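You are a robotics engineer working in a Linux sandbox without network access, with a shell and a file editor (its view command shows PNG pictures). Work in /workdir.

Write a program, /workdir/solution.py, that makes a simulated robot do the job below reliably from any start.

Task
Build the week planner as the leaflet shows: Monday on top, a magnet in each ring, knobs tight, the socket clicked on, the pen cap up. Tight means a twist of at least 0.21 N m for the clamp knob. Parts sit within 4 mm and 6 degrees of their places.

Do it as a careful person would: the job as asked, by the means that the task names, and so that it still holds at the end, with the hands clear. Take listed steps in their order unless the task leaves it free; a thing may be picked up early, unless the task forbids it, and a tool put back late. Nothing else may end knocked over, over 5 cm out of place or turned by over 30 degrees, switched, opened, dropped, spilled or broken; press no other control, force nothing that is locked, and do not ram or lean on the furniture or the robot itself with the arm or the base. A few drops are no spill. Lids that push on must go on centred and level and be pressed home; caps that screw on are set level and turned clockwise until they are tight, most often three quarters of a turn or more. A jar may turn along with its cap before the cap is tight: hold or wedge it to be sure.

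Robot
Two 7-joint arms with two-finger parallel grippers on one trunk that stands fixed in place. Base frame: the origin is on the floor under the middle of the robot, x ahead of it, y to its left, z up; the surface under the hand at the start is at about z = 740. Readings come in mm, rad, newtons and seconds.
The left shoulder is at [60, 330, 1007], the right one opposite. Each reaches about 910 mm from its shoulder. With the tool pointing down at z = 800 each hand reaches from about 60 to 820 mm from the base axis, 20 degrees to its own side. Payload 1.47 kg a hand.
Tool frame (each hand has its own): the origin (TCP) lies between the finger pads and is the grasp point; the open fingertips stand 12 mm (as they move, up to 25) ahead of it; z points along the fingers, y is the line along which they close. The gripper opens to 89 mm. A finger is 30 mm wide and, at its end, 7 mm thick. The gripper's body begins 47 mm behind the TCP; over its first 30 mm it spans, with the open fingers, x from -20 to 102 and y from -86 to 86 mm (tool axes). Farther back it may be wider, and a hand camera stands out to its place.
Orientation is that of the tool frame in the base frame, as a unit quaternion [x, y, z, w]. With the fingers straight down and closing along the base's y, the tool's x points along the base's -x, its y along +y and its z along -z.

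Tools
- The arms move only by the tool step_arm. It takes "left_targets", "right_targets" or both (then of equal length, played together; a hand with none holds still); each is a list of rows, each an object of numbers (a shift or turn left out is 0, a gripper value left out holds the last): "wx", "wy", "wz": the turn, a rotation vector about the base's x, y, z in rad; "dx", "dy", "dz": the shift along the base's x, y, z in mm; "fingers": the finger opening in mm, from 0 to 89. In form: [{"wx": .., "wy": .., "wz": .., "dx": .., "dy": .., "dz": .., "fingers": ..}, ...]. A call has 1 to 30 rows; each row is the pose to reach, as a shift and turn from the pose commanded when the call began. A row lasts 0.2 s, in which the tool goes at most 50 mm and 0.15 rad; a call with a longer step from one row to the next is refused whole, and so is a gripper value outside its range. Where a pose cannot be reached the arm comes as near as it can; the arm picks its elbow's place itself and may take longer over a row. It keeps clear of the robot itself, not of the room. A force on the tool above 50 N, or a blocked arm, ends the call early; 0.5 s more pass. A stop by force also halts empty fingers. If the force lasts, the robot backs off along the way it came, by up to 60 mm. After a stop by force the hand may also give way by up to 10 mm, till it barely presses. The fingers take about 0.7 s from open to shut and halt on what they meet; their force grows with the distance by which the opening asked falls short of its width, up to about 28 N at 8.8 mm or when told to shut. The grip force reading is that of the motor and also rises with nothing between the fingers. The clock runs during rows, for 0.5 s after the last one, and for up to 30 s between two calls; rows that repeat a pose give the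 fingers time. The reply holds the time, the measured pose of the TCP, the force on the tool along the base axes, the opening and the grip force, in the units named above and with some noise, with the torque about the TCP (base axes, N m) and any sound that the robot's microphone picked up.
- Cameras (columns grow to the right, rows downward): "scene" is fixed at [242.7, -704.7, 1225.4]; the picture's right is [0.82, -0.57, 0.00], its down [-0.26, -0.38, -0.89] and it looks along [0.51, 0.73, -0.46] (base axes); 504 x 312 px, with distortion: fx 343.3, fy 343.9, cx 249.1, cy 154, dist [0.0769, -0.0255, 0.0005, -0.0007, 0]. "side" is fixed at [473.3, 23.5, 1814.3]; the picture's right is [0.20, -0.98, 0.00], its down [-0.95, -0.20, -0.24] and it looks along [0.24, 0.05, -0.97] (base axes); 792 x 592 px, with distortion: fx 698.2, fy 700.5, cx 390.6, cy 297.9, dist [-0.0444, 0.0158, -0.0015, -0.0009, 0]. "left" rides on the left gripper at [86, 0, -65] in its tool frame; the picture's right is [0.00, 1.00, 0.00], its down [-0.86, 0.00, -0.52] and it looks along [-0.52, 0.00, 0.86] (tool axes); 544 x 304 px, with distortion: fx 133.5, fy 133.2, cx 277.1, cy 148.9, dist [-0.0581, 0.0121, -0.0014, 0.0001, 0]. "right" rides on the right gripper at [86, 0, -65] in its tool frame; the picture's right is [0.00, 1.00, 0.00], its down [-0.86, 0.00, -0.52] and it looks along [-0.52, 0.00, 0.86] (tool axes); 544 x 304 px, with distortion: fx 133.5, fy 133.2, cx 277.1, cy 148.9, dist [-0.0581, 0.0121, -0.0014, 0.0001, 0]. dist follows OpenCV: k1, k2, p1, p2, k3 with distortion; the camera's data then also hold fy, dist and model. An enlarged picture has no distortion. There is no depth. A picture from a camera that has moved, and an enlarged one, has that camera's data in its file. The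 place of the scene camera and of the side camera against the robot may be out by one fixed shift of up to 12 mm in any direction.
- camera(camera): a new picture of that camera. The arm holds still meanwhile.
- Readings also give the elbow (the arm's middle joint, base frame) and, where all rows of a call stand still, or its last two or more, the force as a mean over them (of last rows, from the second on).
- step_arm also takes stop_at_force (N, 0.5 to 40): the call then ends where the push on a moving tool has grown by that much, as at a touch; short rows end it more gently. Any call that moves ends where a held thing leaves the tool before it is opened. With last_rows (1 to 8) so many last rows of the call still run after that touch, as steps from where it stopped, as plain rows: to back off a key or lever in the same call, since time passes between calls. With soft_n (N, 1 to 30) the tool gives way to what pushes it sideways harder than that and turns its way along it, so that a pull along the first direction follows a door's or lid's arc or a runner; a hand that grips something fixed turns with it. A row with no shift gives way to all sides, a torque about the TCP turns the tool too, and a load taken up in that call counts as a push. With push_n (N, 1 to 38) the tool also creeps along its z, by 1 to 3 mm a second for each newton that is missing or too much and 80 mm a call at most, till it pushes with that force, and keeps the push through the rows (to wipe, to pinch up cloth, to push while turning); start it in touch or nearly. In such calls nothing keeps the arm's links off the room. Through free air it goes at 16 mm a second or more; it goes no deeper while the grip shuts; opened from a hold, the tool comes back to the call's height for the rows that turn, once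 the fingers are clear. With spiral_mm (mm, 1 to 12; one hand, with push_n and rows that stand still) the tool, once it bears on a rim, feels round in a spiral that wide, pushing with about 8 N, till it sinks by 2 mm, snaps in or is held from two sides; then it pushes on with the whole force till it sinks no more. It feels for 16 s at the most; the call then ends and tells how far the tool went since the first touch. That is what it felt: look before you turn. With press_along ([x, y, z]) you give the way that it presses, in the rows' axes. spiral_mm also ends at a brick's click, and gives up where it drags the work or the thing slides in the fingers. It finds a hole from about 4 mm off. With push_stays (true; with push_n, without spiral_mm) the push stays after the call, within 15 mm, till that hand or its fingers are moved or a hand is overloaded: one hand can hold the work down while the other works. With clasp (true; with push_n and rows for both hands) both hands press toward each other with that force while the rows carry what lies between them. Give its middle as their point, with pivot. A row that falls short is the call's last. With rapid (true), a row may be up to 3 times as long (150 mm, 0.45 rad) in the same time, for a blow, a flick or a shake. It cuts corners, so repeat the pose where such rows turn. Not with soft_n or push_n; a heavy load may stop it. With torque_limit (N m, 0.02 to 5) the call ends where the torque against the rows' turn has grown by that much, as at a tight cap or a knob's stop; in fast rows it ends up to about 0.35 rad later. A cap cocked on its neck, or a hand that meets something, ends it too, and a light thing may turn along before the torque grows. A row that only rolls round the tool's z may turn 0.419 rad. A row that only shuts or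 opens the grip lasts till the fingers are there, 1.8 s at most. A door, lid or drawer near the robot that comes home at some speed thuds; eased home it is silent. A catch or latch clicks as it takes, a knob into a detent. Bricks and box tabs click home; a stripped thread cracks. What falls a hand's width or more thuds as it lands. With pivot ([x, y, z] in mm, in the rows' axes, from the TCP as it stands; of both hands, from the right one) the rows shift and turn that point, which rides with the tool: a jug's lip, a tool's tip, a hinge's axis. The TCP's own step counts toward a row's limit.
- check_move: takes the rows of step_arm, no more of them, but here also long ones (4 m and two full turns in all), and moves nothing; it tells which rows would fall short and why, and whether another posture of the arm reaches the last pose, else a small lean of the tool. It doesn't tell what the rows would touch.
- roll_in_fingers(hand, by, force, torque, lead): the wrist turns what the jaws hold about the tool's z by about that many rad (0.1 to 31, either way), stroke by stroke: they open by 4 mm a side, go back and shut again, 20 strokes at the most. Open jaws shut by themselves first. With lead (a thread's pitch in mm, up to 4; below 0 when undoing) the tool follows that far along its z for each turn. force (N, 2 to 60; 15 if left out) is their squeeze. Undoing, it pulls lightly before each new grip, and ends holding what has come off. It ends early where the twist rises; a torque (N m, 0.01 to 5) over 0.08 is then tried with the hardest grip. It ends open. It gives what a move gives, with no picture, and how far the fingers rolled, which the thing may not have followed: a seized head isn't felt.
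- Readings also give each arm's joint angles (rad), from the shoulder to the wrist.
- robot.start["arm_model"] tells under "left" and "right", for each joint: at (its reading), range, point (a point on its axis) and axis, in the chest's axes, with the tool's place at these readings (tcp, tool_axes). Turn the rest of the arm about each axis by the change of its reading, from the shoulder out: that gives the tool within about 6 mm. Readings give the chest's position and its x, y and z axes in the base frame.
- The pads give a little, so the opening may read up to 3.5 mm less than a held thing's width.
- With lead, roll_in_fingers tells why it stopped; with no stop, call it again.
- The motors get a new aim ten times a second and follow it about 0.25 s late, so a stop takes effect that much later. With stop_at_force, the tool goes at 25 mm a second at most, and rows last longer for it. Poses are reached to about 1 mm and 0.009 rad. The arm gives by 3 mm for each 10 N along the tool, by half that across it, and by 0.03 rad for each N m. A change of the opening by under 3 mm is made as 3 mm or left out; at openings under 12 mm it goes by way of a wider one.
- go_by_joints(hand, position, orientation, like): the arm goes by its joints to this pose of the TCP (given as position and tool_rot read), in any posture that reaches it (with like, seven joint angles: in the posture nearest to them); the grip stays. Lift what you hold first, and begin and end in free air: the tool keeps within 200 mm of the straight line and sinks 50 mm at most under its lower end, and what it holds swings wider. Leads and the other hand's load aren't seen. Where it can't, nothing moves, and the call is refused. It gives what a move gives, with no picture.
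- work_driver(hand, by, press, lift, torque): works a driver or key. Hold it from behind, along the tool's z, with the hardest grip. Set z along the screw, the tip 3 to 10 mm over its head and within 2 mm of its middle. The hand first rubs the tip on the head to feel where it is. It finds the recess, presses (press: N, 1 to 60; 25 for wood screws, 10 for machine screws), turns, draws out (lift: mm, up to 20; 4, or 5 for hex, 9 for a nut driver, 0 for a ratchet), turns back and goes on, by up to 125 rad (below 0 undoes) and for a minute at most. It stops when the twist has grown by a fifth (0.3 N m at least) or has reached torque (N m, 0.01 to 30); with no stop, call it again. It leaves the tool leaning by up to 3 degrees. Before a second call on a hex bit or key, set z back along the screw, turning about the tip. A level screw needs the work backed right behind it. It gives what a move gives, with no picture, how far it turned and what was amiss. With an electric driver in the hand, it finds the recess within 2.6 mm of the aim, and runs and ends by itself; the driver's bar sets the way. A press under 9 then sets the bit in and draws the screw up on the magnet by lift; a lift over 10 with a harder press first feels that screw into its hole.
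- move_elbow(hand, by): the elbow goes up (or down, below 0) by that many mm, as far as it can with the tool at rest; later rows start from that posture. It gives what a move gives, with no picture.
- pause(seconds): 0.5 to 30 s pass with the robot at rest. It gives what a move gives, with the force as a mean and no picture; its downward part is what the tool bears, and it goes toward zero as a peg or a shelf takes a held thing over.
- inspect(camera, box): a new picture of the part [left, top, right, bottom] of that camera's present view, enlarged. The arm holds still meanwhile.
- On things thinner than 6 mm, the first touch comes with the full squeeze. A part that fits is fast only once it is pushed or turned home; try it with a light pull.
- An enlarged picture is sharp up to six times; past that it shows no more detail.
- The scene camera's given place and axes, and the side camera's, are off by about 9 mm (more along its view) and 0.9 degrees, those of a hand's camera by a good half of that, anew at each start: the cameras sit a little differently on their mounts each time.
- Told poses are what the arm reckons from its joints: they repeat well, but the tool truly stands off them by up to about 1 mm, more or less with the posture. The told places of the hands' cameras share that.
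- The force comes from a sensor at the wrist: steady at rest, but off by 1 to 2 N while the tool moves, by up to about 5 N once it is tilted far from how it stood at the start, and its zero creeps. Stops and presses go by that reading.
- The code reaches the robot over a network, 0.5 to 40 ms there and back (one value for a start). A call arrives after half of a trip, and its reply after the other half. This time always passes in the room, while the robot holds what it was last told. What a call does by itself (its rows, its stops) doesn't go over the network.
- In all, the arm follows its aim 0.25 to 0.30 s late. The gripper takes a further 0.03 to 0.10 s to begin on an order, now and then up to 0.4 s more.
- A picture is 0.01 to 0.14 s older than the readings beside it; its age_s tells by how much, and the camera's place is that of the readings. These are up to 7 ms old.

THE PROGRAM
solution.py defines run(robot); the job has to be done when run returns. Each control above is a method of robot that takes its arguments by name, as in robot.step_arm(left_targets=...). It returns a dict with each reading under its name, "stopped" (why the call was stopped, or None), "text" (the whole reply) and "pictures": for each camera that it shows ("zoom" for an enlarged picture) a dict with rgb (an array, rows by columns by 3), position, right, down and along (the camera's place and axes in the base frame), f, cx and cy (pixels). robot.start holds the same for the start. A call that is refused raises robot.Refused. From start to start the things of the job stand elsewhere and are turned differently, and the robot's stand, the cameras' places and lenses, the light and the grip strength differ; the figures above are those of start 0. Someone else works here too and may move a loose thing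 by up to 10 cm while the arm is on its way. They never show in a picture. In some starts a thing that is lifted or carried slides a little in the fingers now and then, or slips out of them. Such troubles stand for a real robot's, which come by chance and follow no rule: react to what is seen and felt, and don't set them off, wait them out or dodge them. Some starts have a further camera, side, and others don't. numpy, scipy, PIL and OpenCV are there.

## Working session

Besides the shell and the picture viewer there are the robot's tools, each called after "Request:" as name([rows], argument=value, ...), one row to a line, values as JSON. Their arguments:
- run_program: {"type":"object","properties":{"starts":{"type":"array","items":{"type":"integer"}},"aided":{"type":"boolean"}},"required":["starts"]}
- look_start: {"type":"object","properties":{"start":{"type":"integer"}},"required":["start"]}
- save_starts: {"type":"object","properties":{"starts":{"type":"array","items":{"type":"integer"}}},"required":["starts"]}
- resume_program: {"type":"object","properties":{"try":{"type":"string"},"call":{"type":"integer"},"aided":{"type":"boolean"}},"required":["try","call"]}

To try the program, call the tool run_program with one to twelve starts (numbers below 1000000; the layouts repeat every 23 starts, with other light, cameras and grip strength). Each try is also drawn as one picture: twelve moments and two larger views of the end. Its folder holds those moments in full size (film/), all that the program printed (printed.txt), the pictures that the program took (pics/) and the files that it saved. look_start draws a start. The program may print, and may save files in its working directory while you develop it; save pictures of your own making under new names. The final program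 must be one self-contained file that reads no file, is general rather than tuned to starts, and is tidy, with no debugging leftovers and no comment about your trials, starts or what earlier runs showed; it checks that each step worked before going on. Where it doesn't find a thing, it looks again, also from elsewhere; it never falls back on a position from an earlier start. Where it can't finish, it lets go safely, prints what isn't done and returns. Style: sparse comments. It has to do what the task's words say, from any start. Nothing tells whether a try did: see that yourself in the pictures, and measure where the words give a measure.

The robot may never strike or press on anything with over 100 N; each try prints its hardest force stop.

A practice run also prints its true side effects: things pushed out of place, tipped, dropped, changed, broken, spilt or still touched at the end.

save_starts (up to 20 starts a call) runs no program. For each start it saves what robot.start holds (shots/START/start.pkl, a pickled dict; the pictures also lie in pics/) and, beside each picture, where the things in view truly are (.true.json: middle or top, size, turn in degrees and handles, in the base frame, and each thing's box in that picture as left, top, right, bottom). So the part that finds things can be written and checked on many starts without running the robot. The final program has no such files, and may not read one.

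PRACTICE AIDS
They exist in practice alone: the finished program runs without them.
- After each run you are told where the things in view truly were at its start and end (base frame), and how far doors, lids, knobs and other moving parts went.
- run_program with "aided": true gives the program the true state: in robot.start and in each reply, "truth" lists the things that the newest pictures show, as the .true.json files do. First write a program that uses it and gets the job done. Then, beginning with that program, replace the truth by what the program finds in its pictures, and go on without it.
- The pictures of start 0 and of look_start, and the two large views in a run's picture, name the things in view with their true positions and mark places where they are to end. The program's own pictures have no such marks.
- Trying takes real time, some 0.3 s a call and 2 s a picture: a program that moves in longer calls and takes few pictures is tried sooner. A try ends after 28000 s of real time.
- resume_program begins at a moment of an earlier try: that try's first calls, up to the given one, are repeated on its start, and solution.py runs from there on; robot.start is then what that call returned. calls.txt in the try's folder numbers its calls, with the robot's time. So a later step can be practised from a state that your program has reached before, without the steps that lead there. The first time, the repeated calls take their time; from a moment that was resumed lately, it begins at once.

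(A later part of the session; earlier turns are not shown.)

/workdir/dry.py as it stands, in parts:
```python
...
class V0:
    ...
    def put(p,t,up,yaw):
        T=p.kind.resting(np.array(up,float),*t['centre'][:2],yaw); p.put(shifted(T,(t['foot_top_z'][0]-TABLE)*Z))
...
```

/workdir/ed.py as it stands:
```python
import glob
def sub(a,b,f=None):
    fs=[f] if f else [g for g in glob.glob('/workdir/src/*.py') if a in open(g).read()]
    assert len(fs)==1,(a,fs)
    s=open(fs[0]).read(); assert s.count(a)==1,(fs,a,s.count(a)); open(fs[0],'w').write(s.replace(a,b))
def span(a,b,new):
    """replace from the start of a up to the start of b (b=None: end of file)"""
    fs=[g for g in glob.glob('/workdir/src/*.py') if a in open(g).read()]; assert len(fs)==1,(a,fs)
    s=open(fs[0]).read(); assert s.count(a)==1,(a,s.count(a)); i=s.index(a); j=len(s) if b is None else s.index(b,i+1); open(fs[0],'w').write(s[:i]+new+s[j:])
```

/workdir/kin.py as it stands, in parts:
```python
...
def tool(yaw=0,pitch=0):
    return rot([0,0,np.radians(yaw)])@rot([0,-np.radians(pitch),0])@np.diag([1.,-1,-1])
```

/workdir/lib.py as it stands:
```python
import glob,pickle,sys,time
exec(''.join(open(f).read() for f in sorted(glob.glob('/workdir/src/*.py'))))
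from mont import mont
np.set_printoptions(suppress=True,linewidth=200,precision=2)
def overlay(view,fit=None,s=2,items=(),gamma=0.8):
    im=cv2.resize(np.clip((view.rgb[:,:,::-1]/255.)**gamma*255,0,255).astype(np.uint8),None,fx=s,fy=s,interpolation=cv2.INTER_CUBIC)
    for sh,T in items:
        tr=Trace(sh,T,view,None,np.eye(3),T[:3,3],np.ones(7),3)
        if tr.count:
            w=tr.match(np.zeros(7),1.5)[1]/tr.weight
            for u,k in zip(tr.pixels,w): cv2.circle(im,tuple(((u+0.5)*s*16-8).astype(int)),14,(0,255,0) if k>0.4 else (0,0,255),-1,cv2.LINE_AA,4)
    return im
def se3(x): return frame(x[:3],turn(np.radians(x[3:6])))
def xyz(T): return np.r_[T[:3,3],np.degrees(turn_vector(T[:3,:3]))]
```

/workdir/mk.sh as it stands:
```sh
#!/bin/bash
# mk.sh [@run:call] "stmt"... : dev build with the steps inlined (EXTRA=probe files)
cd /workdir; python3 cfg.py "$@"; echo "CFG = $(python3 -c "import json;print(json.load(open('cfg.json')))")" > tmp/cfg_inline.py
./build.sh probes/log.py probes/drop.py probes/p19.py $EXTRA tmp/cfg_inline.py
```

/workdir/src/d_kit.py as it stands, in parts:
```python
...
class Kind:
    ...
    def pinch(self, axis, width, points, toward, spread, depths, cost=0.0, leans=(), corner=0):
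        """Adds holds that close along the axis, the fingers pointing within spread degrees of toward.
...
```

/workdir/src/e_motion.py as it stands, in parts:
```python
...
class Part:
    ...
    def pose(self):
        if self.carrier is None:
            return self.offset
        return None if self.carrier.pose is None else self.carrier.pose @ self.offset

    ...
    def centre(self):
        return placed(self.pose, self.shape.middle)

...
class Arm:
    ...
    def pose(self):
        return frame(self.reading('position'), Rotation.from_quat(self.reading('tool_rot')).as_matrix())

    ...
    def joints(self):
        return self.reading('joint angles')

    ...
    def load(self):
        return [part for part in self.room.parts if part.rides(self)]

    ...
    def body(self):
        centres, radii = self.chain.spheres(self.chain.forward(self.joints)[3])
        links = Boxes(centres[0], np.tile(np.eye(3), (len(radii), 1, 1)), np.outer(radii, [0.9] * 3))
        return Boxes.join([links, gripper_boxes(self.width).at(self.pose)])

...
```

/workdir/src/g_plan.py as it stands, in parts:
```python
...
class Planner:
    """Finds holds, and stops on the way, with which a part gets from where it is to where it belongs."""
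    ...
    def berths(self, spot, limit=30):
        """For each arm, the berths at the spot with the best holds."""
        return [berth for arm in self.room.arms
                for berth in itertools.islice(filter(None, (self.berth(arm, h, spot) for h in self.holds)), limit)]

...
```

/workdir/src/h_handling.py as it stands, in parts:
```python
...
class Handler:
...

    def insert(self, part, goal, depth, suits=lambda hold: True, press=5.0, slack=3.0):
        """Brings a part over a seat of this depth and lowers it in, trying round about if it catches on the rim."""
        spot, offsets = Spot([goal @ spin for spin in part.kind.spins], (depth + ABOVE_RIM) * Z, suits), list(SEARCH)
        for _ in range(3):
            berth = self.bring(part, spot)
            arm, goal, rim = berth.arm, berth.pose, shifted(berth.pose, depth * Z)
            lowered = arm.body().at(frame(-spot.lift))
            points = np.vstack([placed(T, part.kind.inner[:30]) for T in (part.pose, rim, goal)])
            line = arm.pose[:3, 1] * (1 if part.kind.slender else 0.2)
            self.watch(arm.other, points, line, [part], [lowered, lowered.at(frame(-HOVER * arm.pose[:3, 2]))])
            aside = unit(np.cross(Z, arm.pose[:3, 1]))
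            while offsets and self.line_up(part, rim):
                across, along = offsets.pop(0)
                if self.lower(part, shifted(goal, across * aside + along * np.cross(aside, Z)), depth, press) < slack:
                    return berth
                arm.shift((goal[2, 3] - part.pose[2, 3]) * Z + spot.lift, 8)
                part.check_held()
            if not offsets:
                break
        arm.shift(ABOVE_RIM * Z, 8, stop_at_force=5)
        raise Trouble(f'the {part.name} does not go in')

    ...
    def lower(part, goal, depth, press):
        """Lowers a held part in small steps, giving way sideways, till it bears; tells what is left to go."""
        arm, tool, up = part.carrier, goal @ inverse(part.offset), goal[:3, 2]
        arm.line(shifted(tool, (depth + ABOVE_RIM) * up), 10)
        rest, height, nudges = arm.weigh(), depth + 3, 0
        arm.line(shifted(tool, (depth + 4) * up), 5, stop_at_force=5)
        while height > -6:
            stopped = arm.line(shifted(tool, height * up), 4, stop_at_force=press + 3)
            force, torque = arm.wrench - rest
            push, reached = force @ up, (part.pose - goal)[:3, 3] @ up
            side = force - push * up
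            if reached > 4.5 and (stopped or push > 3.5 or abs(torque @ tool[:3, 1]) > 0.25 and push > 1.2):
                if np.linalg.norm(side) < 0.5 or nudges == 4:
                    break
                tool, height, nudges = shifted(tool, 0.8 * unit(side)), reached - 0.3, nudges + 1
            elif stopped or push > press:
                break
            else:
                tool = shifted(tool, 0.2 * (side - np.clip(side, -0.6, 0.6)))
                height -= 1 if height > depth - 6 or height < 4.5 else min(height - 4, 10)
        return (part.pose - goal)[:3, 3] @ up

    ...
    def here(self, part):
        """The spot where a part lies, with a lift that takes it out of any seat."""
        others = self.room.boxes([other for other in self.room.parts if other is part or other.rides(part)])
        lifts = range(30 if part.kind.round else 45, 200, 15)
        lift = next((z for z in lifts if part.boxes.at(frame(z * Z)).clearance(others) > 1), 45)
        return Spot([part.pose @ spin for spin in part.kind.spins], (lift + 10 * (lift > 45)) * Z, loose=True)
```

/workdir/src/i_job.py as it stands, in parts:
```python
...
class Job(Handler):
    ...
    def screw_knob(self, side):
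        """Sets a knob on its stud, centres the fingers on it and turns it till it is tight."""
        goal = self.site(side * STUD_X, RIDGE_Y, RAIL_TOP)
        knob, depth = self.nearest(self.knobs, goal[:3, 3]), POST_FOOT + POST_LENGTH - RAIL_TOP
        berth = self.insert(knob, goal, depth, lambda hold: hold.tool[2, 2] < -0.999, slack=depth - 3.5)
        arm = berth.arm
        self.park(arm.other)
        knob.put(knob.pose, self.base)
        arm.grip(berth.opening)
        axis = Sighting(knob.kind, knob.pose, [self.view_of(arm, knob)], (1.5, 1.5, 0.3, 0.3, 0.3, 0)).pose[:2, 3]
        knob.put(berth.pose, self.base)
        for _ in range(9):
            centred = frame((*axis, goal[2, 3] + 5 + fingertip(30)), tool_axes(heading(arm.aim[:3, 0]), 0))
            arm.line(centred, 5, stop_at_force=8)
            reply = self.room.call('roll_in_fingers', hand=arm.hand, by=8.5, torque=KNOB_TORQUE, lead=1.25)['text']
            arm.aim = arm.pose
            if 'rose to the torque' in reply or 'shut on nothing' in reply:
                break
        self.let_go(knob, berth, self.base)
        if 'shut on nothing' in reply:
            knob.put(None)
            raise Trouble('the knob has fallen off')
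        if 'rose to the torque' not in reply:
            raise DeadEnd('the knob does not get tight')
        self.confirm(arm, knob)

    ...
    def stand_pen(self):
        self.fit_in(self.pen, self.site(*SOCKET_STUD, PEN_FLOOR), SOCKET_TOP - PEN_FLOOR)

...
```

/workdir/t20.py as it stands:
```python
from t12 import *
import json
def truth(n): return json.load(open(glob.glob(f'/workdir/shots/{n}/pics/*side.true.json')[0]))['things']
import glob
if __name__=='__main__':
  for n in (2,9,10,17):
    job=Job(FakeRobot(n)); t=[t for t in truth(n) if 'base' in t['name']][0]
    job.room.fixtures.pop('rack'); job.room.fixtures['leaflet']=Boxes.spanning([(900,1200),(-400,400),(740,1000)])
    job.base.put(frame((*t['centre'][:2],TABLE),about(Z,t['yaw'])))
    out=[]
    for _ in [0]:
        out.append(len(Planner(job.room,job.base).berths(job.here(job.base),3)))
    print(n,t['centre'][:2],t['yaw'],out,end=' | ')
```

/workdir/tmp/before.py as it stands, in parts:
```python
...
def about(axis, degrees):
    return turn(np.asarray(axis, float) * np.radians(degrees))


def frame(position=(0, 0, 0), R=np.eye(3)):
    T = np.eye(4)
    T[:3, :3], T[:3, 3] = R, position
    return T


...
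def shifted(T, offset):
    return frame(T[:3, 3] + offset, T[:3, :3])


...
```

View /workdir/tmp/m.png

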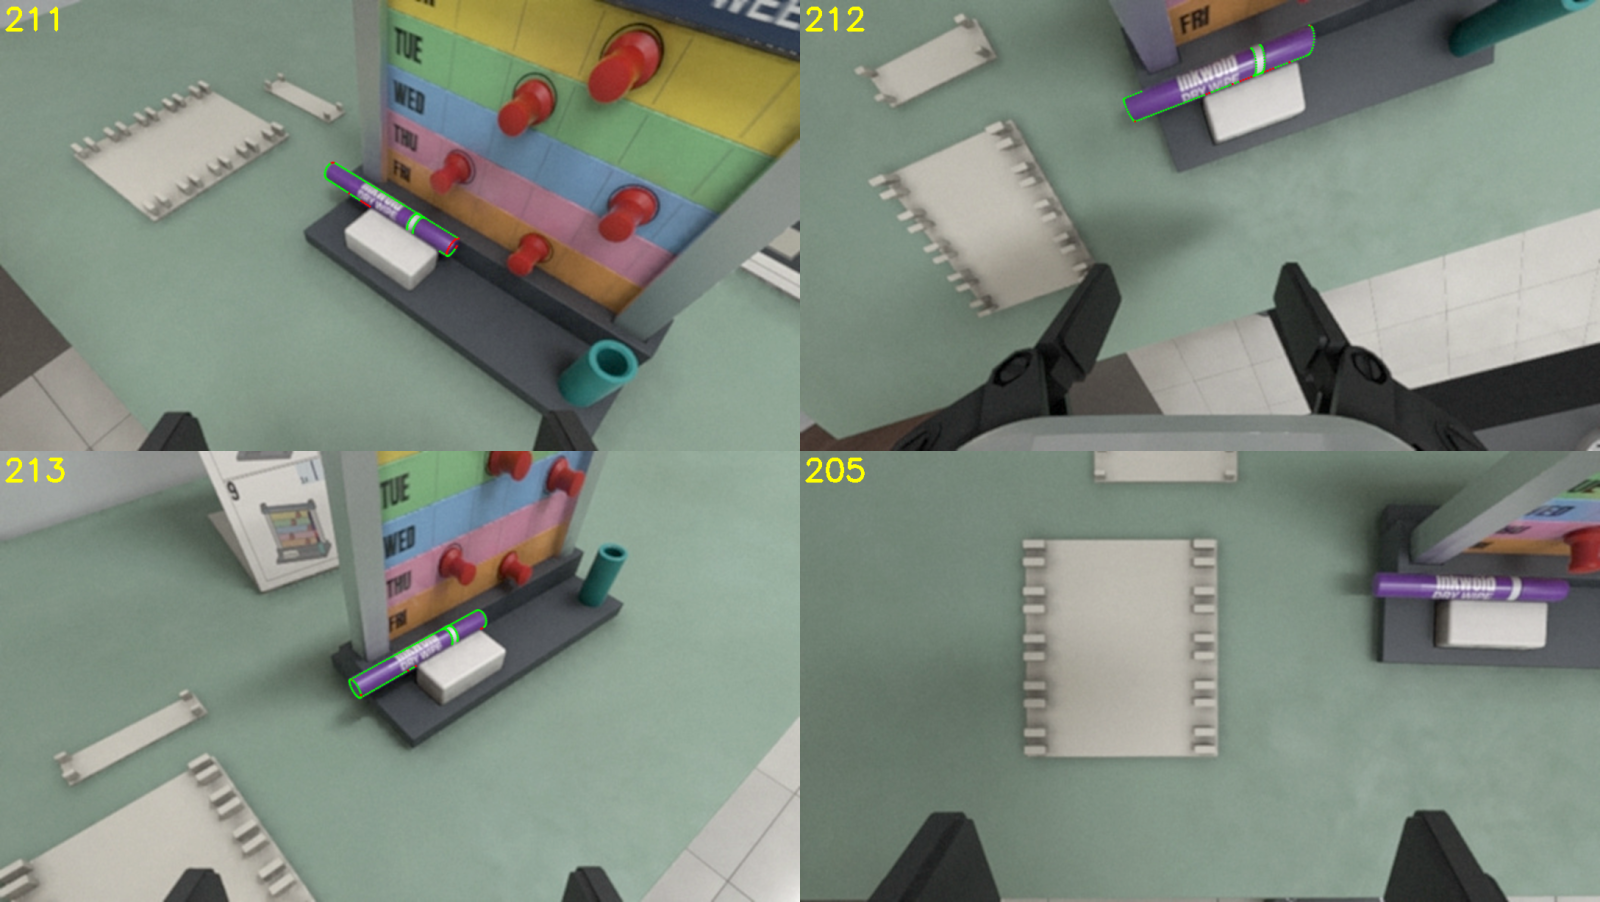

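```bash
cd /workdir && grep -n "def pen_kind" -A12 src/d_kit.py; cat src/g_plan.py; sed -n 300,409p src/h_handling.py; cat dry.py | cut -c1-200 | tail -22
```

```text
259:def pen_kind():
260-    shape = Shape().cone((7.75, 7.75), (0.5, 133.3)).cone((7.75, 7.75), (94, 100))
261-    kind = Kind(shape, 'purple', [X], True, 1, cradle=CRADLE_FLOOR).mark((-2, 2), (-2, 2), (96, 98), None, 'purple', 0)
262-    return kind.pinch(Y, 16, [(0, 0, z) for z in (67, 82)], -Z, 180, (4, 2.5, 1))
263-
264-
265-def cradle_under(pen):
266-    pegs = [(x, y, (0, 10)) for x in ((-54, -46), (46, 54)) for y in ((-12.5, -8.5), (8.5, 12.5))]
267-    T = frame((*pen.centre[:2], TABLE), about(Z, heading(pen.pose[:3, 2])))
268-    return Boxes.spanning([((-55, 55), (-13.5, 13.5), (0, CRADLE_FLOOR + 1.5)), *pegs]).at(T)


# ---------------------------------------------------------------- planning how to hold things

HOVER = 60.0


def backed(tool, distance=HOVER):
    return shifted(tool, -distance * tool[:3, 2])


class Spot:
    """Where a part is met: the poses that serve equally, the straight way out and the holds that suit."""

    def __init__(self, poses, lift=45 * Z, suits=lambda hold: True, loose=False):
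        self.poses, self.lift, self.suits, self.loose, self.known = poses, lift, suits, loose, {}

    def way_out(self, tool):
        """Where the empty hand goes: back along its fingers, or up out of a deep seat."""
        return shifted(tool, self.lift) if np.linalg.norm(self.lift) > 62 and tool[2, 2] < -0.8 else backed(tool)


class Berth:
    """One arm's way to take or leave a part at a spot with one hold."""

    def __init__(self, arm, hold, spot, pose, grasp, opening, postures, costs):
        self.arm, self.hold, self.spot, self.pose, self.grasp, self.opening = arm, hold, spot, pose, grasp, opening
        self.postures, self.costs, self.cost = postures, costs, costs.min() + hold.cost / 2


class Leg:
    """A carry by one arm from one berth to another."""

    def __init__(self, take, leave):
        costs = (take.costs[:, None] + leave.costs + 1.5 * effort(take.postures[:, None], leave.postures)
                 + 0.5 * effort(take.postures, take.arm.joints)[:, None])
        twist = gap(take.pose @ take.grasp, leave.pose @ leave.grasp)[1]
        self.take, self.leave, self.cost = take, leave, costs.min() + take.hold.cost + twist / 200
        self.like = take.postures[costs.min(1).argmin()]


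def total_cost(legs):
    return sum(leg.cost for leg in legs)


class Planner:
    """Finds holds, and stops on the way, with which a part gets from where it is to where it belongs."""

    def __init__(self, room, part, ignore=()):
        self.room, self.part = room, part
        self.holds = sorted(part.kind.holds, key=lambda hold: hold.cost)
        skip = [other for other in room.parts if other is part or other.rides(part) or other in ignore]
        self.obstacles = room.obstacles(skip)

    def opening(self, hold, grasp, tool, spot):
        """The widest opening with which the hand comes and goes untouched, and the room that it has."""
        shut = gripper_boxes(hold.width)
        if any(shut.at(shifted(tool, spot.lift * s)).clearance(self.obstacles, 5) < 1 for s in (0, 0.3, 0.6, 1)):
            return None, 0
        for spare in (20, 13, 8, 5):
            opening = min(hold.width + spare, 89)
            hand = gripper_boxes(opening)
            way = (spot.way_out(tool) - tool)[:3, 3]
            room = min(hand.at(shifted(tool, s * way)).clearance(self.obstacles, 9) for s in (0, 0.2, 0.5, 1))
            if room > 1 + spare / 8 and (grasp is hold.tool or hand.at(grasp).clearance(self.part.shape.boxes) > 1):
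                return opening, min(room, spare / 2)
        return None, 0

    def berth(self, arm, hold, spot):
        """The cheapest way for this arm to meet the part at the spot with this hold, if there is any."""
        if (arm, hold) not in spot.known:
            grasps = [hold.tool, *hold.leans * spot.loose] if spot.suits(hold) else []
            found = (self.berth_with(arm, hold, spot, grasp) for grasp in grasps)
            spot.known[arm, hold] = next(filter(None, found), None)
        return spot.known[arm, hold]

    def berth_with(self, arm, hold, spot, grasp):
        tools = [pose @ grasp for pose in spot.poses]
        stretch = np.array([np.linalg.norm(backed(tool, 247)[:3, 3] - arm.chain.points[1]) for tool in tools])
        found, tried = [], 0
        for i in np.argsort(np.abs(stretch - 470)):
            tool = tools[i]
            blind = placed(tool, arm.mount[:3, 3])[2] < TABLE + 25
            if blind or stretch[i] > 715 or tool[2, 2] > 0.3 or len(found) > 2 or tried > 5:
                continue
            opening, room = self.opening(hold, grasp, tool, spot)
            if opening is not None:
                tried += 1
                postures, costs = arm.postures([tool, shifted(tool, spot.lift), spot.way_out(tool)], self.obstacles, 10)
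                if len(costs):
                    failures = sum(close_to(tool, T, 14, 20) for T in self.room.setbacks)
                    costs += 2 / (room + 1) + (grasp is not hold.tool) + 2 * failures
                    found.append(Berth(arm, hold, spot, spot.poses[i], grasp, opening, postures, costs))
        return min(found, key=lambda berth: berth.cost, default=None)

    def berths(self, spot, limit=30):
        """For each arm, the berths at the spot with the best holds."""
        return [berth for arm in self.room.arms
                for berth in itertools.islice(filter(None, (self.berth(arm, h, spot) for h in self.holds)), limit)]

    def direct(self, start, end, choices=None, enough=8):
        """The cheapest single carry from start to end, as a list of one leg or none."""
        found = []
        first, second = (start, end) if len(start.poses) < len(end.poses) else (end, start)
        for hold, arm in choices or itertools.product(self.holds, self.room.arms):
            if len(found) >= enough and hold.cost > found[-1].take.hold.cost + 0.01 or len(found) >= 3 * enough:
                break
            if end.suits(hold) and self.berth(arm, hold, first) and self.berth(arm, hold, second):
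                found.append(Leg(self.berth(arm, hold, start), self.berth(arm, hold, end)))
        return sorted(found, key=lambda leg: leg.cost)[:1]

    def relay(self, start, stops, end):
        """Two carries, with a new hold taken at one of the stops."""
        choices = [[(b.hold, b.arm) for b in sorted(self.berths(spot), key=lambda b: b.hold.cost)]
                   for spot in (start, end)]
        found = []
        for stop in stops if all(choices) else ():
            legs = self.direct(start, stop, choices[0], 3)
            legs += self.direct(stop, end, choices[1], 3) if legs else []
            found += [legs] * (len(legs) == 2)
            if len(found) >= 4:
                break
        return min(found, key=total_cost, default=[])

    def handover(self, start, end):
        """Two carries, with the part passed from hand to hand."""
        pairs = [(a, b) for a in self.berths(start) for b in self.berths(end) if a.arm is not b.arm]
        found = []
        for a, b in sorted(pairs, key=lambda pair: pair[0].cost + pair[1].cost):
            tools = [a.hold.tool, b.hold.tool]
            hands = [Boxes.join(gripper_boxes(c.hold.width + 20).at(backed(c.hold.tool, s)) for s in (0, HOVER))
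                     for c in (a, b)]
            span = backed(tools[0], 200)[:3, 3] - backed(tools[1], 200)[:3, 3]
            if np.linalg.norm(span) < 220 or hands[0].clearance(hands[1]) < 16:
                continue
            middle = (tools[0][:3, 3] + tools[1][:3, 3]) / 2
            pointing = tools[0][:3, 2] + tools[1][:3, 2] - 0.01 * tools[0][:3, 0]
            for ahead, at in (((0.5, 0, -1), (590, 0, TABLE + 170)), ((1, 0, -0.5), (590, 0, TABLE + 200)),
                              ((0.5, 0, -1), (520, 0, TABLE + 290)), ((1, 0, -0.5), (580, 0, TABLE + 340))):
                R = Rotation.align_vectors([a.arm.side * Y, unit(np.array(ahead, float))],
                                           [unit(span), pointing])[0].as_matrix()
                spot = Spot([frame(at - R @ middle, R)], 0 * Z)
                if self.part.shape.boxes.at(spot.poses[0]).clearance(self.obstacles) > 25:
                    give, take = self.berth(a.arm, a.hold, spot), self.berth(b.arm, b.hold, spot)
                    if give and take:
                        found.append([Leg(a, give), Leg(take, b)])
                        break
            if len(found) >= 6:
                break
        return min(found, key=total_cost, default=[])
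        """Moves in and shuts the fingers on a part, a little higher each time that they catch on what is under it."""
        arm, hold = berth.arm, berth.hold
        blocked = arm.line(backed(tool, 35)) or arm.line(tool, 5, stop_at_force=8) and gap(arm.pose, tool)[0] > 4
        for _ in range(0 if blocked else 4):
            arm.grip(max(hold.width - 12, 0))
            caught = arm.width > hold.width + 2.5
            if hold.fits(arm.width) and not caught:
                return
            arm.grip(berth.opening)
            if not caught:
                break
            tool = shifted(tool, 1.7 * Z)
            arm.line(backed(tool, 10))
            arm.line(tool, 5, stop_at_force=8)
        arm.line(backed(tool))
        raise Trouble(f'the fingers do not close on the {part.name}')

    def carry(self, part, berth):
        """Brings the held part to where its straight way into the spot begins."""
        arm = berth.arm
        tool = self.tried = berth.pose @ inverse(part.offset)
        self.make_way(arm.other, tool[:3, 3])
        arm.travel(shifted(tool, berth.spot.lift), [tool, berth.spot.way_out(tool)])
        self.look_in_hand(arm, part)

    def bring(self, part, goal):
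        """Carries the part to just before the goal, changing the hold on the way if need be."""
        if part.pose is None:
            raise Trouble(f'the {part.name} is not to be seen')
        if isinstance(part.carrier, Arm):
            berth = Planner(self.room, part).berth(part.carrier, part.hold, goal)
            if berth:
                self.carry(part, berth)
                return berth
            self.put_away(part.carrier, part)
        for _ in range(4):
            planner, start = Planner(self.room, part), self.here(part)
            legs = planner.direct(start, goal)
            if not legs and part.kind.slender:
                legs = planner.handover(start, goal)
            if legs:
                for leg in legs:
                    self.take(part, leg)
                    self.carry(part, leg.leave)
                return legs[-1].leave
            if not planner.berths(start, 1):
                self.clear_round(part)
                continue
            yaws = (0, 90, 180, 270)[:1 if part.kind.round and part.pose[2, 2] > 0.9 else 4]
            legs = planner.relay(start, self.free_spots(part, RELAY_POINTS, part.kind.ups, yaws), goal)
            if not legs:
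                ups = sorted(part.kind.ups, key=lambda up: abs(abs(up[2]) - abs(part.pose[2, 2])), reverse=True)
                stops = self.free_spots(part, RELAY_POINTS, ups, yaws, (0, 9))
                legs = next(filter(None, (planner.direct(start, stop) for stop in stops)), [])
            if not legs:
                break
            self.take(part, legs[0])
            self.carry(part, legs[0].leave)
            self.set_down(part, legs[0].leave)
        raise Trouble(f'there is no way to bring the {part.name} to its place')

    def attempt(self, step, *arguments):
        """Runs a step; after a mishap it frees the hands, looks round again and tries another way."""
        self.room.setbacks = []
        for mishaps in itertools.count():
            try:
                if mishaps:
                    self.recover()
                return step(*arguments)
            except Trouble:
                self.room.setbacks.append(self.tried)
                if mishaps == RETRIES:
                    raise

    def recover(self):
        for arm in self.room.arms:
            self.free_hand(arm)
        self.survey()

    def free_hand(self, arm):
        """Puts down what the hand holds, or leaves it where it is caught, and draws back from whatever is near."""
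        for part in [part for part in self.room.parts if part.carrier is arm]:
            try:
                self.put_away(arm, part)
            except Snag:
                part.check_held()
                part.put(part.pose)
                arm.grip(min(arm.width + 20, 89))
        if arm.hand_boxes().at(arm.pose).clearance(arm.obstacles()) < 8:
            arm.line(backed(arm.aim), 10, stop_at_force=10)

    def stand_clear(self):
        for step, arm in itertools.product((self.free_hand, self.park), self.room.arms):
            with contextlib.suppress(Trouble):
                step(arm)

    def put_away(self, arm, part):
        """Sets a held part down wherever its hold allows."""
        if not part.hold.fits(arm.width):
            return part.put(None)
        planner, kind = Planner(self.room, part), part.kind
        for rise in (0, 5, 12, 24):
            for spot in self.free_spots(part, places_near(part), kind.ups, (0, 90, 45, 135), [rise]):
                for poses in (spot.poses, [T @ flip for T in spot.poses for flip in kind.lookalikes]):
                    berth = planner.berth(arm, part.hold, Spot(poses, spot.lift))
                    if berth:
                        self.carry(part, berth)
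                        return self.set_down(part, berth)
        raise Trouble(f'there is no room to put the {part.name} down')

    room.fixtures['cradle']=cradle_under(job.pen)
    for p,T in zip(job.knobs,L['knobs']+[job.knobs[0].kind.resting(Z,530,-420),job.knobs[0].kind.resting(Z,620,-430)]): p.put(T)
    job.socket.put((L['socket']+[job.socket.kind.resting(Z,740,-350)])[0])
    job.park(room.left); room.right.travel(frame((600,30,TABLE+280),tool_axes(0,30)))
    return job
def rehearse(n,upto=99):
    job=setup(n); r=job.room.robot; out=[]; t0=time.time()
    for i,(name,step,*a) in enumerate(list(job.steps())[:upto]):
        if i==0: continue
        r.step=str(i); r.takes=0; say('STEP',i,name); t1=time.process_time()
        try: step(*a)
        except Trouble as e:
            out.append(f'{i}:FAIL({e})')
            try: job.recover()
            except Trouble as e: out.append(f'RECOVER({e})'); break
            continue
        if r.takes>1 or time.process_time()-t1>25: out.append(f'{i}:{r.takes}'+(f'/{time.process_time()-t1:.0f}s' if time.process_time()-t1>25 else ''))
    if upto==99: print(n,job.base.pose[:2,3].round(),*out,*set(r.notes),r.calls,f'{time.time()-t0:.0f}s',flush=True)
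    return job
if __name__=='__main__':
    for n in sys.argv[1:]:
        if n.isdigit(): rehearse(int(n))
```

```bash
cd /workdir && grep -n "def load" -A14 dry.py | cut -c1-220; cat > t78.py <<'E'
from dry import *
job=load('081_start7016',1331); pen=job.pen; room=job.room; base=job.base
old=list(pen.kind.holds); pen.kind.pinch(Y,16,[(0,0,z) for z in eval(sys.argv[1])],-Z,180,(4,1),1.0); new=list(pen.kind.holds); print(len(old),len(new))
def at(x,y,z,yaw):
    R=about(Z,yaw)@about(Y,90); return base.pose@frame(np.array([x,y,z])-R@pen.shape.middle,R)
for name,T in [('gap',at(-83,-8,37,0)),('gap2',at(-60,-8,37,0)),('plate mid',at(40,-8,24,0)),('plate front',at(40,-45,24,0)),('across',at(30,-66,24,90)),('front',at(0,-68,8,0)),('behind',at(0,68,8,0)),('behind L',at(-90,68,8,0)),('behind L2',at(-130,90,8,30)),('left',at(-143,0,8,90)),('left far',at(-143,70,8,90)),('back plate',at(-90,48,24,0))]:
    pen.put(T); out=[]
    for H in (old,new):
        pen.kind.holds=H; t=time.time(); b=Planner(room,pen).berths(job.here(pen),1); out.append((len(b),[x.hold.tool[:3,3].round().tolist() for x in b[:1]],round(time.time()-t,1)))
    print(name,pen.centre.round(),out,flush=True)
E
python3 t78.py "(0,15,119,134)"
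```

```text
258 550
gap [718. 101. 777.] [(0, [], 0.6), (2, [[-20.0, 0.0, 0.0]], 0.9)]
gap2 [717.  78. 777.] [(0, [], 0.7), (2, [[-23.0, 0.0, 0.0]], 1.4)]
plate mid [714. -22. 764.] [(0, [], 0.6), (0, [], 1.2)]
plate front [677. -21. 764.] [(0, [], 0.6), (0, [], 1.3)]
across [656. -11. 764.] [(2, [[-20.0, 0.0, 62.0]], 0.1), (2, [[-20.0, 0.0, 62.0]], 0.1)]
front [655.  19. 748.] [(0, [], 0.5), (0, [], 1.2)]
behind [791.  16. 748.] [(0, [], 0.4), (0, [], 1.0)]
behind L [794. 106. 748.] [(0, [], 0.4), (0, [], 0.8)]
behind L2 [817. 145. 748.] [(0, [], 0.3), (1, [[-23.0, 0.0, 9.0]], 0.6)]
left [727. 161. 748.] [(0, [], 0.4), (0, [], 0.9)]
left far [797. 159. 748.] [(0, [], 0.3), (0, [], 0.8)]
back plate [774. 106. 764.] [(0, [], 0.5), (1, [[-20.0, 0.0, -5.0]], 0.8)]
```

```bash
cd /workdir && cat > tmp/e1.py <<'E'
from ed import *
sub("""    return kind.pinch(Y, 16, [(0, 0, z) for z in (67, 82)], -Z, 180, (4, 2.5, 1))
""","""    kind.pinch(Y, 16, [(0, 0, z) for z in (67, 82)], -Z, 180, (4, 2.5, 1))
    return kind.pinch(Y, 16, [(0, 0, z) for z in (0, 25, 109, 134)], -Z, 180, (4, 1), 4.0)
""")
sub("""    def insert(self, part, goal, depth, suits=lambda hold: True, press=5.0, slack=3.0):
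        \"\"\"Brings a part over a seat of this depth and lowers it in, trying round about if it catches on the rim.\"\"\"
""","""    def insert(self, part, goal, depth, suits=lambda hold: True, slack=3.0, slack_by_joints=np.inf):
        \"\"\"Brings a part over a seat of this depth and lowers it in, trying round about if it catches on the rim.

        It is in once it has less than the slack to go, as measured by the cameras and as reckoned by the joints.
        \"\"\"
""")
sub("""            lowered = arm.body().at(frame(-spot.lift))
""","""            held, lowered = part.offset, arm.body().at(frame(-spot.lift))
""")
sub("""                if self.lower(part, shifted(goal, across * aside + along * np.cross(aside, Z)), depth, press) < slack:
                    return berth
""","""                left = self.lower(part, shifted(goal, across * aside + along * np.cross(aside, Z)), depth)
                if left < slack and (arm.pose @ held - goal)[2, 3] < slack_by_joints:
                    return berth
""")
sub("""        berth = self.insert(knob, goal, depth, lambda hold: hold.tool[2, 2] < -0.999, slack=depth - 3.5)
""","""        berth = self.insert(knob, goal, depth, lambda hold: hold.tool[2, 2] < -0.999, depth - 3.5, depth - 2.7)
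""")
E
python3 -c "import sys; sys.path.insert(0,'.'); exec(open('tmp/e1.py').read())"; grep -n "press=\|\.lower(\|def lower\|def regrip" -A1 src/*.py; sed -n 1,14p src/h_handling.py; sed -n '/    def drag(self/,/def set_down/p' src/h_handling.py | head -60; sed -n '/^class Part/,/^class Room/p' src/e_motion.py
```

```text
src/e_motion.py:39:    def regrip(self, T):
src/e_motion.py-40-        """Notes that the part sits otherwise in the fingers."""
--
src/h_handling.py:426:                left = self.lower(part, shifted(goal, across * aside + along * np.cross(aside, Z)), depth)
src/h_handling.py-427-                if left < slack and (arm.pose @ held - goal)[2, 3] < slack_by_joints:
--
src/h_handling.py:437:    def lower(part, goal, depth, press):
src/h_handling.py-438-        """Lowers a held part in small steps, giving way sideways, till it bears; tells what is left to go."""


# ---------------------------------------------------------------- looking, taking and setting down

STATIONS = (('left', 600, 340), ('right', 610, -300), ('right', 600, 30))
SPARE_STATIONS = (('left', 520, 560), ('right', 520, -540), ('left', 520, 150),
                  ('right', 690, -380), ('right', 520, -140))
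WORK_AREA = (-600, 715)
RETRIES = 12
ABOVE_RIM = 25.0
SEARCH = ((0, 0), (0, 1.8), (0, -1.8), (1.8, 0), (-1.8, 0), (0, 3.5), (0, -3.5), (3.5, 0), (-3.5, 0))
RELAY_POINTS = ((640, -220), (600, 0), (540, 0), (540, -200), (540, 200),
                (620, -480), (620, 520), (480, -330), (480, 330))

    def drag(self, part):
        """Slides a long part into the open with two fingertips pressed on its top; tells whether there was a way."""
        for shifts in itertools.islice(self.drag_ways(part), 25 if part.kind.slender else 0):
            starts = part.pose, shifted(part.pose, shifts[0])
            stances = [self.drag_stance(part, *leg) for leg in zip(starts, shifts)]
            if all(stances):
                break
        else:
            return False
        for shift, (arm, stance, opening) in zip(shifts, stances):
            tool = self.tried = part.pose @ stance
            self.make_way(arm.other, part.centre)
            then = [tool, shifted(tool, shift), shifted(tool, shift + 50 * Z)]
            arm.travel(shifted(tool, 50 * Z), then, opening=opening)
            self.look_at(arm, part)
            arm.line(shifted(part.pose @ stance, 8 * Z))
            arm.shift(-13 * Z, 1, stop_at_force=7)
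            arm.shift(shift, 10)
            arm.shift(50 * Z)
            part.put(part.kind.settled(shifted(part.pose, shift)))
            self.look_at(arm, part)
        return True

    def move_aside(self, part, away_from=None):
        """Puts a part down in a clear place nearby; tells whether there was a way."""
        planner, start = Planner(self.room, part), self.here(part)
        up = max(part.kind.ups, key=lambda v: abs(v @ part.pose[2, :3]))
        up = up * np.sign(up @ part.pose[2, :3])
        yaw = heading(part.pose[:3, :3] @ part.kind.resting(up)[0, :3])
        for spot in self.free_spots(part, places_near(part), [up], [yaw], away_from=away_from):
            for leg in planner.direct(start, spot):
                self.take(part, leg)
                self.carry(part, leg.leave)
                self.set_down(part, leg.leave)
                return True
        return False

    def clear_away(self, parts):
        """Moves all the parts aside, in whichever order the fingers can get at them."""
        while parts:
            moved = next(filter(self.move_aside, parts), None)
            if moved is None:
                raise Trouble(f'the {parts[0].name} cannot be moved aside')
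            parts.remove(moved)

    def let_go(self, part, berth, carrier=None):
        arm = berth.arm
        part.put(berth.pose, carrier)
        arm.grip(berth.opening)
        arm.line(berth.spot.way_out(arm.aim), 20)

    def set_down(self, part, berth):
class Part:
    """A thing with a shape, lying loose or riding on a hand or on another part."""

    def __init__(self, name, kind):
        self.name, self.kind, self.shape = name, kind, kind.shape
        self.carrier = self.offset = self.hold = self.looks = None

    @property
    def pose(self):
        if self.carrier is None:
            return self.offset
        return None if self.carrier.pose is None else self.carrier.pose @ self.offset

    @property
    def centre(self):
        return placed(self.pose, self.shape.middle)

    @property
    def boxes(self):
        return self.shape.boxes.at(self.pose)

    def put(self, T, carrier=None):
        if T is not None and carrier is None:
            T = shifted(T, max(TABLE - placed(T, self.shape.corners)[:, 2].min(), 0) * Z)
        self.carrier, self.offset = carrier, T if carrier is None else inverse(carrier.pose) @ T

    def regrip(self, T):
        """Notes that the part sits otherwise in the fingers."""
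        self.put(T, self.carrier)
        self.hold = Hold(inverse(self.offset), self.hold.width, 0)

    def check_held(self):
        if not self.hold.fits(self.carrier.width):
            self.put(None)
            raise Trouble(f'the {self.name} has slipped out')

    def is_at(self, T, slack):
        if self.pose is None:
            return False
        points = self.shape.corners * (Z if self.kind.round else 1)
        return any(np.abs(placed(self.pose, points) - placed(T @ spin, points)).max() < slack
                   for spin in self.kind.spins)

    def rides(self, carrier):
        return self.carrier is carrier or isinstance(self.carrier, Part) and self.carrier.rides(carrier)


class Room:
```

```bash
cd /workdir && cat > tmp/e1.py <<'E'
from ed import *
sub("def lower(part, goal, depth, press):","def lower(part, goal, depth):")
sub("stop_at_force=press + 3)","stop_at_force=SEAT_PRESS + 3)")
sub("elif stopped or push > press:","elif stopped or push > SEAT_PRESS:")
sub("ABOVE_RIM = 25.0","ABOVE_RIM, SEAT_PRESS = 25.0, 5.0")
E
python3 -c "import sys; sys.path.insert(0,'.'); exec(open('tmp/e1.py').read())"; ./mk.sh "whole()"; cat > t78.py <<'E'
from dry import *
def at(x,y,z,yaw):
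    R=about(Z,yaw)@about(Y,90); return base.pose@frame(np.array([x,y,z])-R@pen.shape.middle,R)
for name,a in [('gap',(-83,-8,37,0)),('gap2',(-60,-8,37,180)),('plate mid',(40,-8,24,0)),('plate front',(40,-45,24,0)),('front',(0,-68,8,0)),('behind',(0,68,8,0)),('behind L',(-90,68,8,0)),('behind L2',(-130,90,8,30)),('left',(-143,0,8,90)),('left far',(-143,70,8,90)),('back plate',(-90,48,24,0)),('left plate',(-110,-62,24,90))][int(sys.argv[1])::2]:
    job=load('081_start7016',1331); pen=job.pen; room=job.room; base=job.base
    pen.put(at(*a)); t=time.time(); room.robot.takes=0
    try: job.stand_pen(); r='ok'
    except Trouble as e: r=str(e)
    print(name,r,room.robot.takes,set(room.robot.notes),round(time.time()-t),flush=True)
E
export OMP_NUM_THREADS=1; python3 t78.py 0 & python3 t78.py 1; wait; grep -n "TROUBLE\|  ~" runs/081_start7019/dev.txt | grep -v roll_in | cut -c1-220
```

```text
2779 solution.py
gap2 ok 1 set() 20
gap ok 2 set() 28
  drag True [677. -21. 764.] [617. -21. 748.] 0.3s
plate front ok 1 set() 24
  drag False [714. -22. 764.] [714. -22. 764.] 2.5s
plate mid the pen is out of reach 0 set() 25
  drag False [791.  16. 748.] [791.  16. 748.] 5.6s
behind the pen is out of reach 0 set() 27
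  drag True [655.  19. 748.] [615.  19. 748.] 0.4s
front ok 1 set() 24
  drag False [794. 106. 748.] [794. 106. 748.] 6.8s
behind L the pen is out of reach 0 set() 29
behind L2 ok 2 {'nolow:'} 37
  drag False [727. 161. 748.] [727. 161. 748.] 3.5s
left the pen is out of reach 0 set() 26
  drag False [797. 159. 748.] [797. 159. 748.] 4.7s
left far the pen is out of reach 0 set() 27
left plate ok 2 set() 26
back plate ok 2 {'nolow:'} 41
85:[265] TROUBLE the Friday strip has slipped out
86:[266]   ~ go_by_joints stopped (left hand): the held thing left the tool; the commanded pose is now the measured one
87:[266] TROUBLE the left arm was stopped on its way
117:[394] TROUBLE go_by_joints was refused: it found no way there; nothing moved
119:[395] TROUBLE go_by_joints was refused: it found no way there; nothing moved
254:[788]   ~ step_arm stopped in row 3 (left hand): the held thing left the tool; the commanded pose is now the measured one
267:[836] TROUBLE the base is not where it was
543:[2326]   ~ step_arm stopped in row 30 (right hand): the held thing left the tool; the commanded pose is now the measured one
544:[2326] TROUBLE the right arm was stopped on its way
556:[2376]   ~ step_arm right hand out of reach, approached as far as the arm can: row 3 (row 3: the arm would meet the robot's body; short by 11.0 mm and 0.0 rad)
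619:[2557]   ~ step_arm heard: snap | stopped in row 2 (right hand): the force on the tool passed its limit at 50 N (the readings are from after the stop); the commanded pose is now the measured one
```

```bash
cd /workdir && for s in 7012 7013 7014 7015 7017 7018 7020 7021; do echo == $s; awk '/STEP/{st=$4" "$5" "$6} /TROUBLE/{print $0" @ "st}' runs/081_start$s/dev.txt | cut -c1-150; done; sed -n 250,270p runs/081_start7019/dev.txt | cut -c1-200; sed -n 615,622p runs/081_start7019/dev.txt | cut -c1-500
```

```text
== 7012
[375] TROUBLE the Wednesday strip lies another way round @ the Wednesday strip
[400] TROUBLE the Wednesday strip lies another way round @ the Wednesday strip
[618] TROUBLE the right arm was stopped on its way @ the head rail
[1011] TROUBLE the right arm was stopped on its way @ the Wednesday magnet
== 7013
[57] TROUBLE the magnet is not where it was @ placing the base
[853] TROUBLE the magnet is not where it was @ the Tuesday magnet
== 7014
[730] TROUBLE the magnet is not where it was @ the Monday magnet
== 7015
[525] TROUBLE the head rail has slipped out @ the head rail
[754] TROUBLE the magnet is not where it was @ the Monday magnet
== 7017
[262] TROUBLE go_by_joints was refused: it found no way there; nothing moved @ the Friday strip
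[263] TROUBLE go_by_joints was refused: it found no way there; nothing moved @ the Friday strip
[264] TROUBLE go_by_joints was refused: it found no way there; nothing moved @ the Friday strip
[844] TROUBLE the fingers do not close on the magnet @ the Monday magnet
== 7018
[137] TROUBLE the post lies another way round @ the right post
[619] TROUBLE the left arm was stopped on its way @ the Monday strip
[964] TROUBLE the right arm was stopped on its way @ the Tuesday magnet
[1047] TROUBLE the right arm was stopped on its way @ the Wednesday magnet
== 7020
[93] TROUBLE the post lies another way round @ the right post
== 7021
[287] TROUBLE the Thursday strip has slipped out @ the Thursday strip
[288] TROUBLE the left arm was stopped on its way @ the Thursday strip
[1227] TROUBLE the socket is not where it was @ the socket t
[778]   CONFIRM knob  base true[ 0.1  0.2 -0.2] y-90 t0
[778] STEP 12 finding the rings t 1281 real 1539
[783]   site 126 q 0.68 n 557 d [-0.68  0.39  0.51] [-0.04 -0.06  0.  ] eye [421.  60. 964.]
[783] STEP 13 pushing the planner back t 1289 real 1544
[788]   ~ step_arm stopped in row 3 (left hand): the held thing left the tool; the commanded pose is now the measured one
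[794]   see base [127] q 0.62 s 0.62 n 563 mm 0.30 d [-2.8  -2.28 -0.99] [-0.    0.06 -0.79]
[794] STEP 14 the Monday magnet t 1306 real 1574
[794] TAKE magnet right c4.8 h[ 0.  0. 33.] o36 [516 -42 774] z[ 0.  0. -1.] x[-1. -0. -0.] -> [698  23 915] z[ 1.   -0.01 -0.  ] x[-0.  0. -1.]
[801]   see magnet [128] q 0.61 s 0.61 n 155 mm 0.30 d [ 1.49 -0.93  0.35] [ 0.03 -0.08  0.  ]
[805]   see magnet [129] q 0.40 s 0.40 n 101 mm 0.30 d [-0.3  -0.04  0.36] [0.01 0.05 0.  ]
[807]   see magnet [130] q 0.41 s 0.41 n 101 mm 0.30 d [-0.04 -0.01  0.05] [0.01 0.   0.  ]
[807]   see magnet [130] q 0.41 s 0.41 n 101 mm 0.30 d [-0.19 -0.01  0.21] [ 0.01 -0.05  0.  ]
[807]   held 15.1 true[-1.2  0.4  0.1] y-99 t0
[813]   see magnet [131] q 0.23 s 0.25 n 101 mm 0.30 d [-0.78  0.    0.45] [ 0.    0.09 -0.01]
[813]   see magnet [131] q 0.25 s 0.27 n 101 mm 0.30 d [-1.51  0.05 -0.16] [-0.   -0.14 -0.01]
[814]   site 132 q 0.82 n 440 d [-0.36 -0.49  1.76] [-0.   -0.47 -0.03] eye [603.  28. 835.]
[836]   site 133 q 0.13 n 381 d [1.17 2.9  1.14] [-0.06 -0.02  0.12] eye [618.  26. 840.]
[836] TROUBLE the base is not where it was
[840]   see magnet [134] q 0.33 s 0.33 n 101 mm 0.30 d [ 0.58 -0.03  0.6 ] [-0.   -0.06  0.  ]
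[840]   see magnet [134] q 0.37 s 0.37 n 101 mm 0.30 d [-0.25 -0.01  1.7 ] [ 0.01 -0.93 -0.  ]
[845]   see magnet [135] q 0.62 s 0.62 n 155 mm 0.30 d [-0.76 -0.17  0.38] [-0.02 -0.06 -0.07]
[2515]   site 344 q 0.69 n 528 d [ 0.39 -0.64  0.88] [-0.02 -0.14  0.17] eye [575. -73. 874.]
[2515]   see socket [343, 344] q 0.56 s 0.56 n 180 mm 0.30 d [-1.49  0.24  0.36] [ 0.2  -0.31  0.02]
[2515]   lined True  base true[-0.5 -0.3 -0.3] y-92 t0
[2529]   lower end [-0.1  0.   7.1 -0.  -0.1 -0.1] F [ 0.3 -0.1  3.5 -0.1  0.  -0. ] steps 13 maxlat 2.6 maxT 0.13 Fz 8:1 7:3 7:3 7:4 7:2 7:4
[2557]   ~ step_arm heard: snap | stopped in row 2 (right hand): the force on the tool passed its limit at 50 N (the readings are from after the stop); the commanded pose is now the measured one
[2560]   socket 1 4:100.7 5:100.5 7:100.3 8:99.8 10:99.7 11:99.7 13:99.5 15:99.4 16:99.2 17:98.4 18:98.3 19:98.0 22:97.6 23:97.0 24:96.9 25:97.0
[2561]   site 345 q 0.71 n 427 d [ 0.25 -0.68  0.94] [ 0.04 -0.09 -0.05] eye [560. -47. 904.]
[2561]   see socket [345] q 0.70 s 0.70 n 103 mm 0.30 d [-0.82  0.03 -0.09] [-0.05 -0.3   0.01]
```

```bash
cd /workdir && for s in 7018 7020; do grep -B16 -A3 "post lies another" runs/081_start$s/dev.txt | grep -v "magnet\|base" | cut -c1-130; done | awk 'NR%1==0' | grep -v "mm 0.[5-9]\|mm 1.0" | head -30;  grep -B5 -A2 "strip lies another" runs/081_start7012/dev.txt | cut -c1-140
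```

```text
[131] STEP 2 the right post t 155 real 238
[131] TAKE post right c4.4 h[-17.   0. 135.] o35 [ 643 -124  768] z[-0.  0. -1.] x[1. 0. 0.] -> [636 -81 881] z[ 0.  1. -0.] x[ 0.
[137]   see post [39] q 0.50 s 0.50 n 190 mm 0.33 d [-0.78 -0.02  0.01] [-0.    0.   -0.04]
[137]   see post [39] q 0.50 s 0.50 n 195 mm 0.33 d [-1.47 -0.05  0.01] [ 0.   -0.   -0.04]
[137]   see post [39] q 0.36 s 0.36 n 288 mm 0.33 d [-1.7  -0.06  0.02] [-0.    0.   -0.04]
[137]   see post [39] q 0.48 s 0.48 n 196 mm 0.33 d [-1.26 -0.05  0.02] [-0.    0.   -0.03]
[137]   see post [39] q 0.63 s 0.63 n 201 mm 0.25 d [-0.4  -0.02  0.06] [-0.    0.01  0.  ]
[137]   see post [39] q 0.61 s 0.61 n 208 mm 0.48 d [-0.36 -0.02  0.09] [-0.    0.01  0.  ]
[137]   see post [39] q 0.45 s 0.45 n 323 mm 0.25 d [-0.36 -0.02  0.11] [-0.    0.01  0.  ]
[137]   see post [39] q 0.71 s 0.71 n 209 mm 0.00 d [-0.89 -0.04 -0.08] [ 0.   -0.01  0.01]
[137] TROUBLE the post lies another way round
[87] STEP 2 the right post t 109 real 184
[87] TAKE post right c4.2 h[-17.   0. 135.] o42 [ 625 -154  768] z[-0.  0. -1.] x[ 1.   0.1 -0. ] -> [ 652 -105  881] z[0. 1. 0.] 
[93]   see post [29] q 0.51 s 0.51 n 199 mm 0.33 d [0.89 0.05 0.04] [ 0.    0.   -0.01]
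[93]   see post [29] q 0.51 s 0.51 n 204 mm 0.33 d [0.6  0.03 0.03] [ 0.  0. -0.]
[93]   see post [29] q 0.37 s 0.37 n 303 mm 0.33 d [0.36 0.02 0.03] [-0.    0.   -0.01]
[93]   see post [29] q 0.51 s 0.51 n 203 mm 0.33 d [0.63 0.04 0.03] [ 0.    0.   -0.01]
[93]   see post [29] q 0.60 s 0.60 n 208 mm 0.26 d [0.8  0.06 0.1 ] [-0.    0.01  0.  ]
[93]   see post [29] q 0.61 s 0.61 n 215 mm 0.48 d [0.37 0.03 0.1 ] [-0.    0.01  0.  ]
[93]   see post [29] q 0.42 s 0.42 n 334 mm 0.25 d [0.11 0.01 0.06] [0. 0. 0.]
[93]   see post [29] q 0.69 s 0.69 n 214 mm 0.00 d [0.43 0.03 0.06] [-0.    0.01 -0.02]
[93] TROUBLE the post lies another way round
[119] EXAMINE post True [ 617. -217.  751.] up [-0.01 -1.   -0.  ] moved [ 32. 180.] q [0.51] [36, 37, 38] true[ 0.3 -0.2 -0.1] y-
[119] found 30 35 29.8 post [ 617 -217  751]
[119] handover post right c5.1 h[  0. -17.  85.] o42 [ 597 -156  768] z[ 0. -0. -1.] x[1.  0.1 0. ] -> [600 -25 890] z[ 0.15  0.95
[367] handover Wednesday strip NONE 0.1s
[375]   see blue [62] q 0.75 s 0.75 n 194 mm 0.71 d [0.45 0.78 0.56] [ 0.04  0.03 -0.2 ]
[375]   see blue [62] q 0.75 s 0.75 n 194 mm 0.73 d [0.02 0.11 0.14] [ 0.01  0.01 -0.  ]
[375]   see blue [62] q 0.75 s 0.75 n 194 mm 0.68 d [0.02 0.11 0.14] [ 0.01  0.01 -0.  ]
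[375]   see blue [62] q 0.75 s 0.75 n 194 mm 0.36 d [0.02 0.11 0.14] [ 0.01  0.01 -0.  ]
[375] TROUBLE the Wednesday strip lies another way round
[389] handover Wednesday strip NONE 0.1s
[395]   see blue [69] q 0.74 s 0.74 n 196 mm 0.32 d [0.32 0.12 0.61] [0.04 0.03 0.19]
--
[395]   see blue [69] q 0.74 s 0.74 n 196 mm 0.75 d [0.03 0.11 0.14] [ 0.01  0.01 -0.01]
[400]   see blue [70] q 0.74 s 0.74 n 197 mm 1.00 d [2.07 0.21 0.61] [0.02 0.04 1.76]
[400]   see blue [70] q 0.75 s 0.75 n 197 mm 0.50 d [0.03 0.13 0.15] [ 0.    0.01 -0.  ]
[400]   see blue [70] q 0.75 s 0.75 n 197 mm 0.00 d [0.03 0.13 0.15] [ 0.    0.01 -0.  ]
[400]   see blue [70] q 0.75 s 0.75 n 197 mm 0.00 d [0.03 0.13 0.15] [ 0.    0.01 -0.  ]
[400] TROUBLE the Wednesday strip lies another way round
[415] handover Wednesday strip NONE 0.1s
[422]   see blue [77] q 0.77 s 0.77 n 195 mm 0.00 d [ 0.04 -0.13  0.65] [0.01 0.04 0.01]
```

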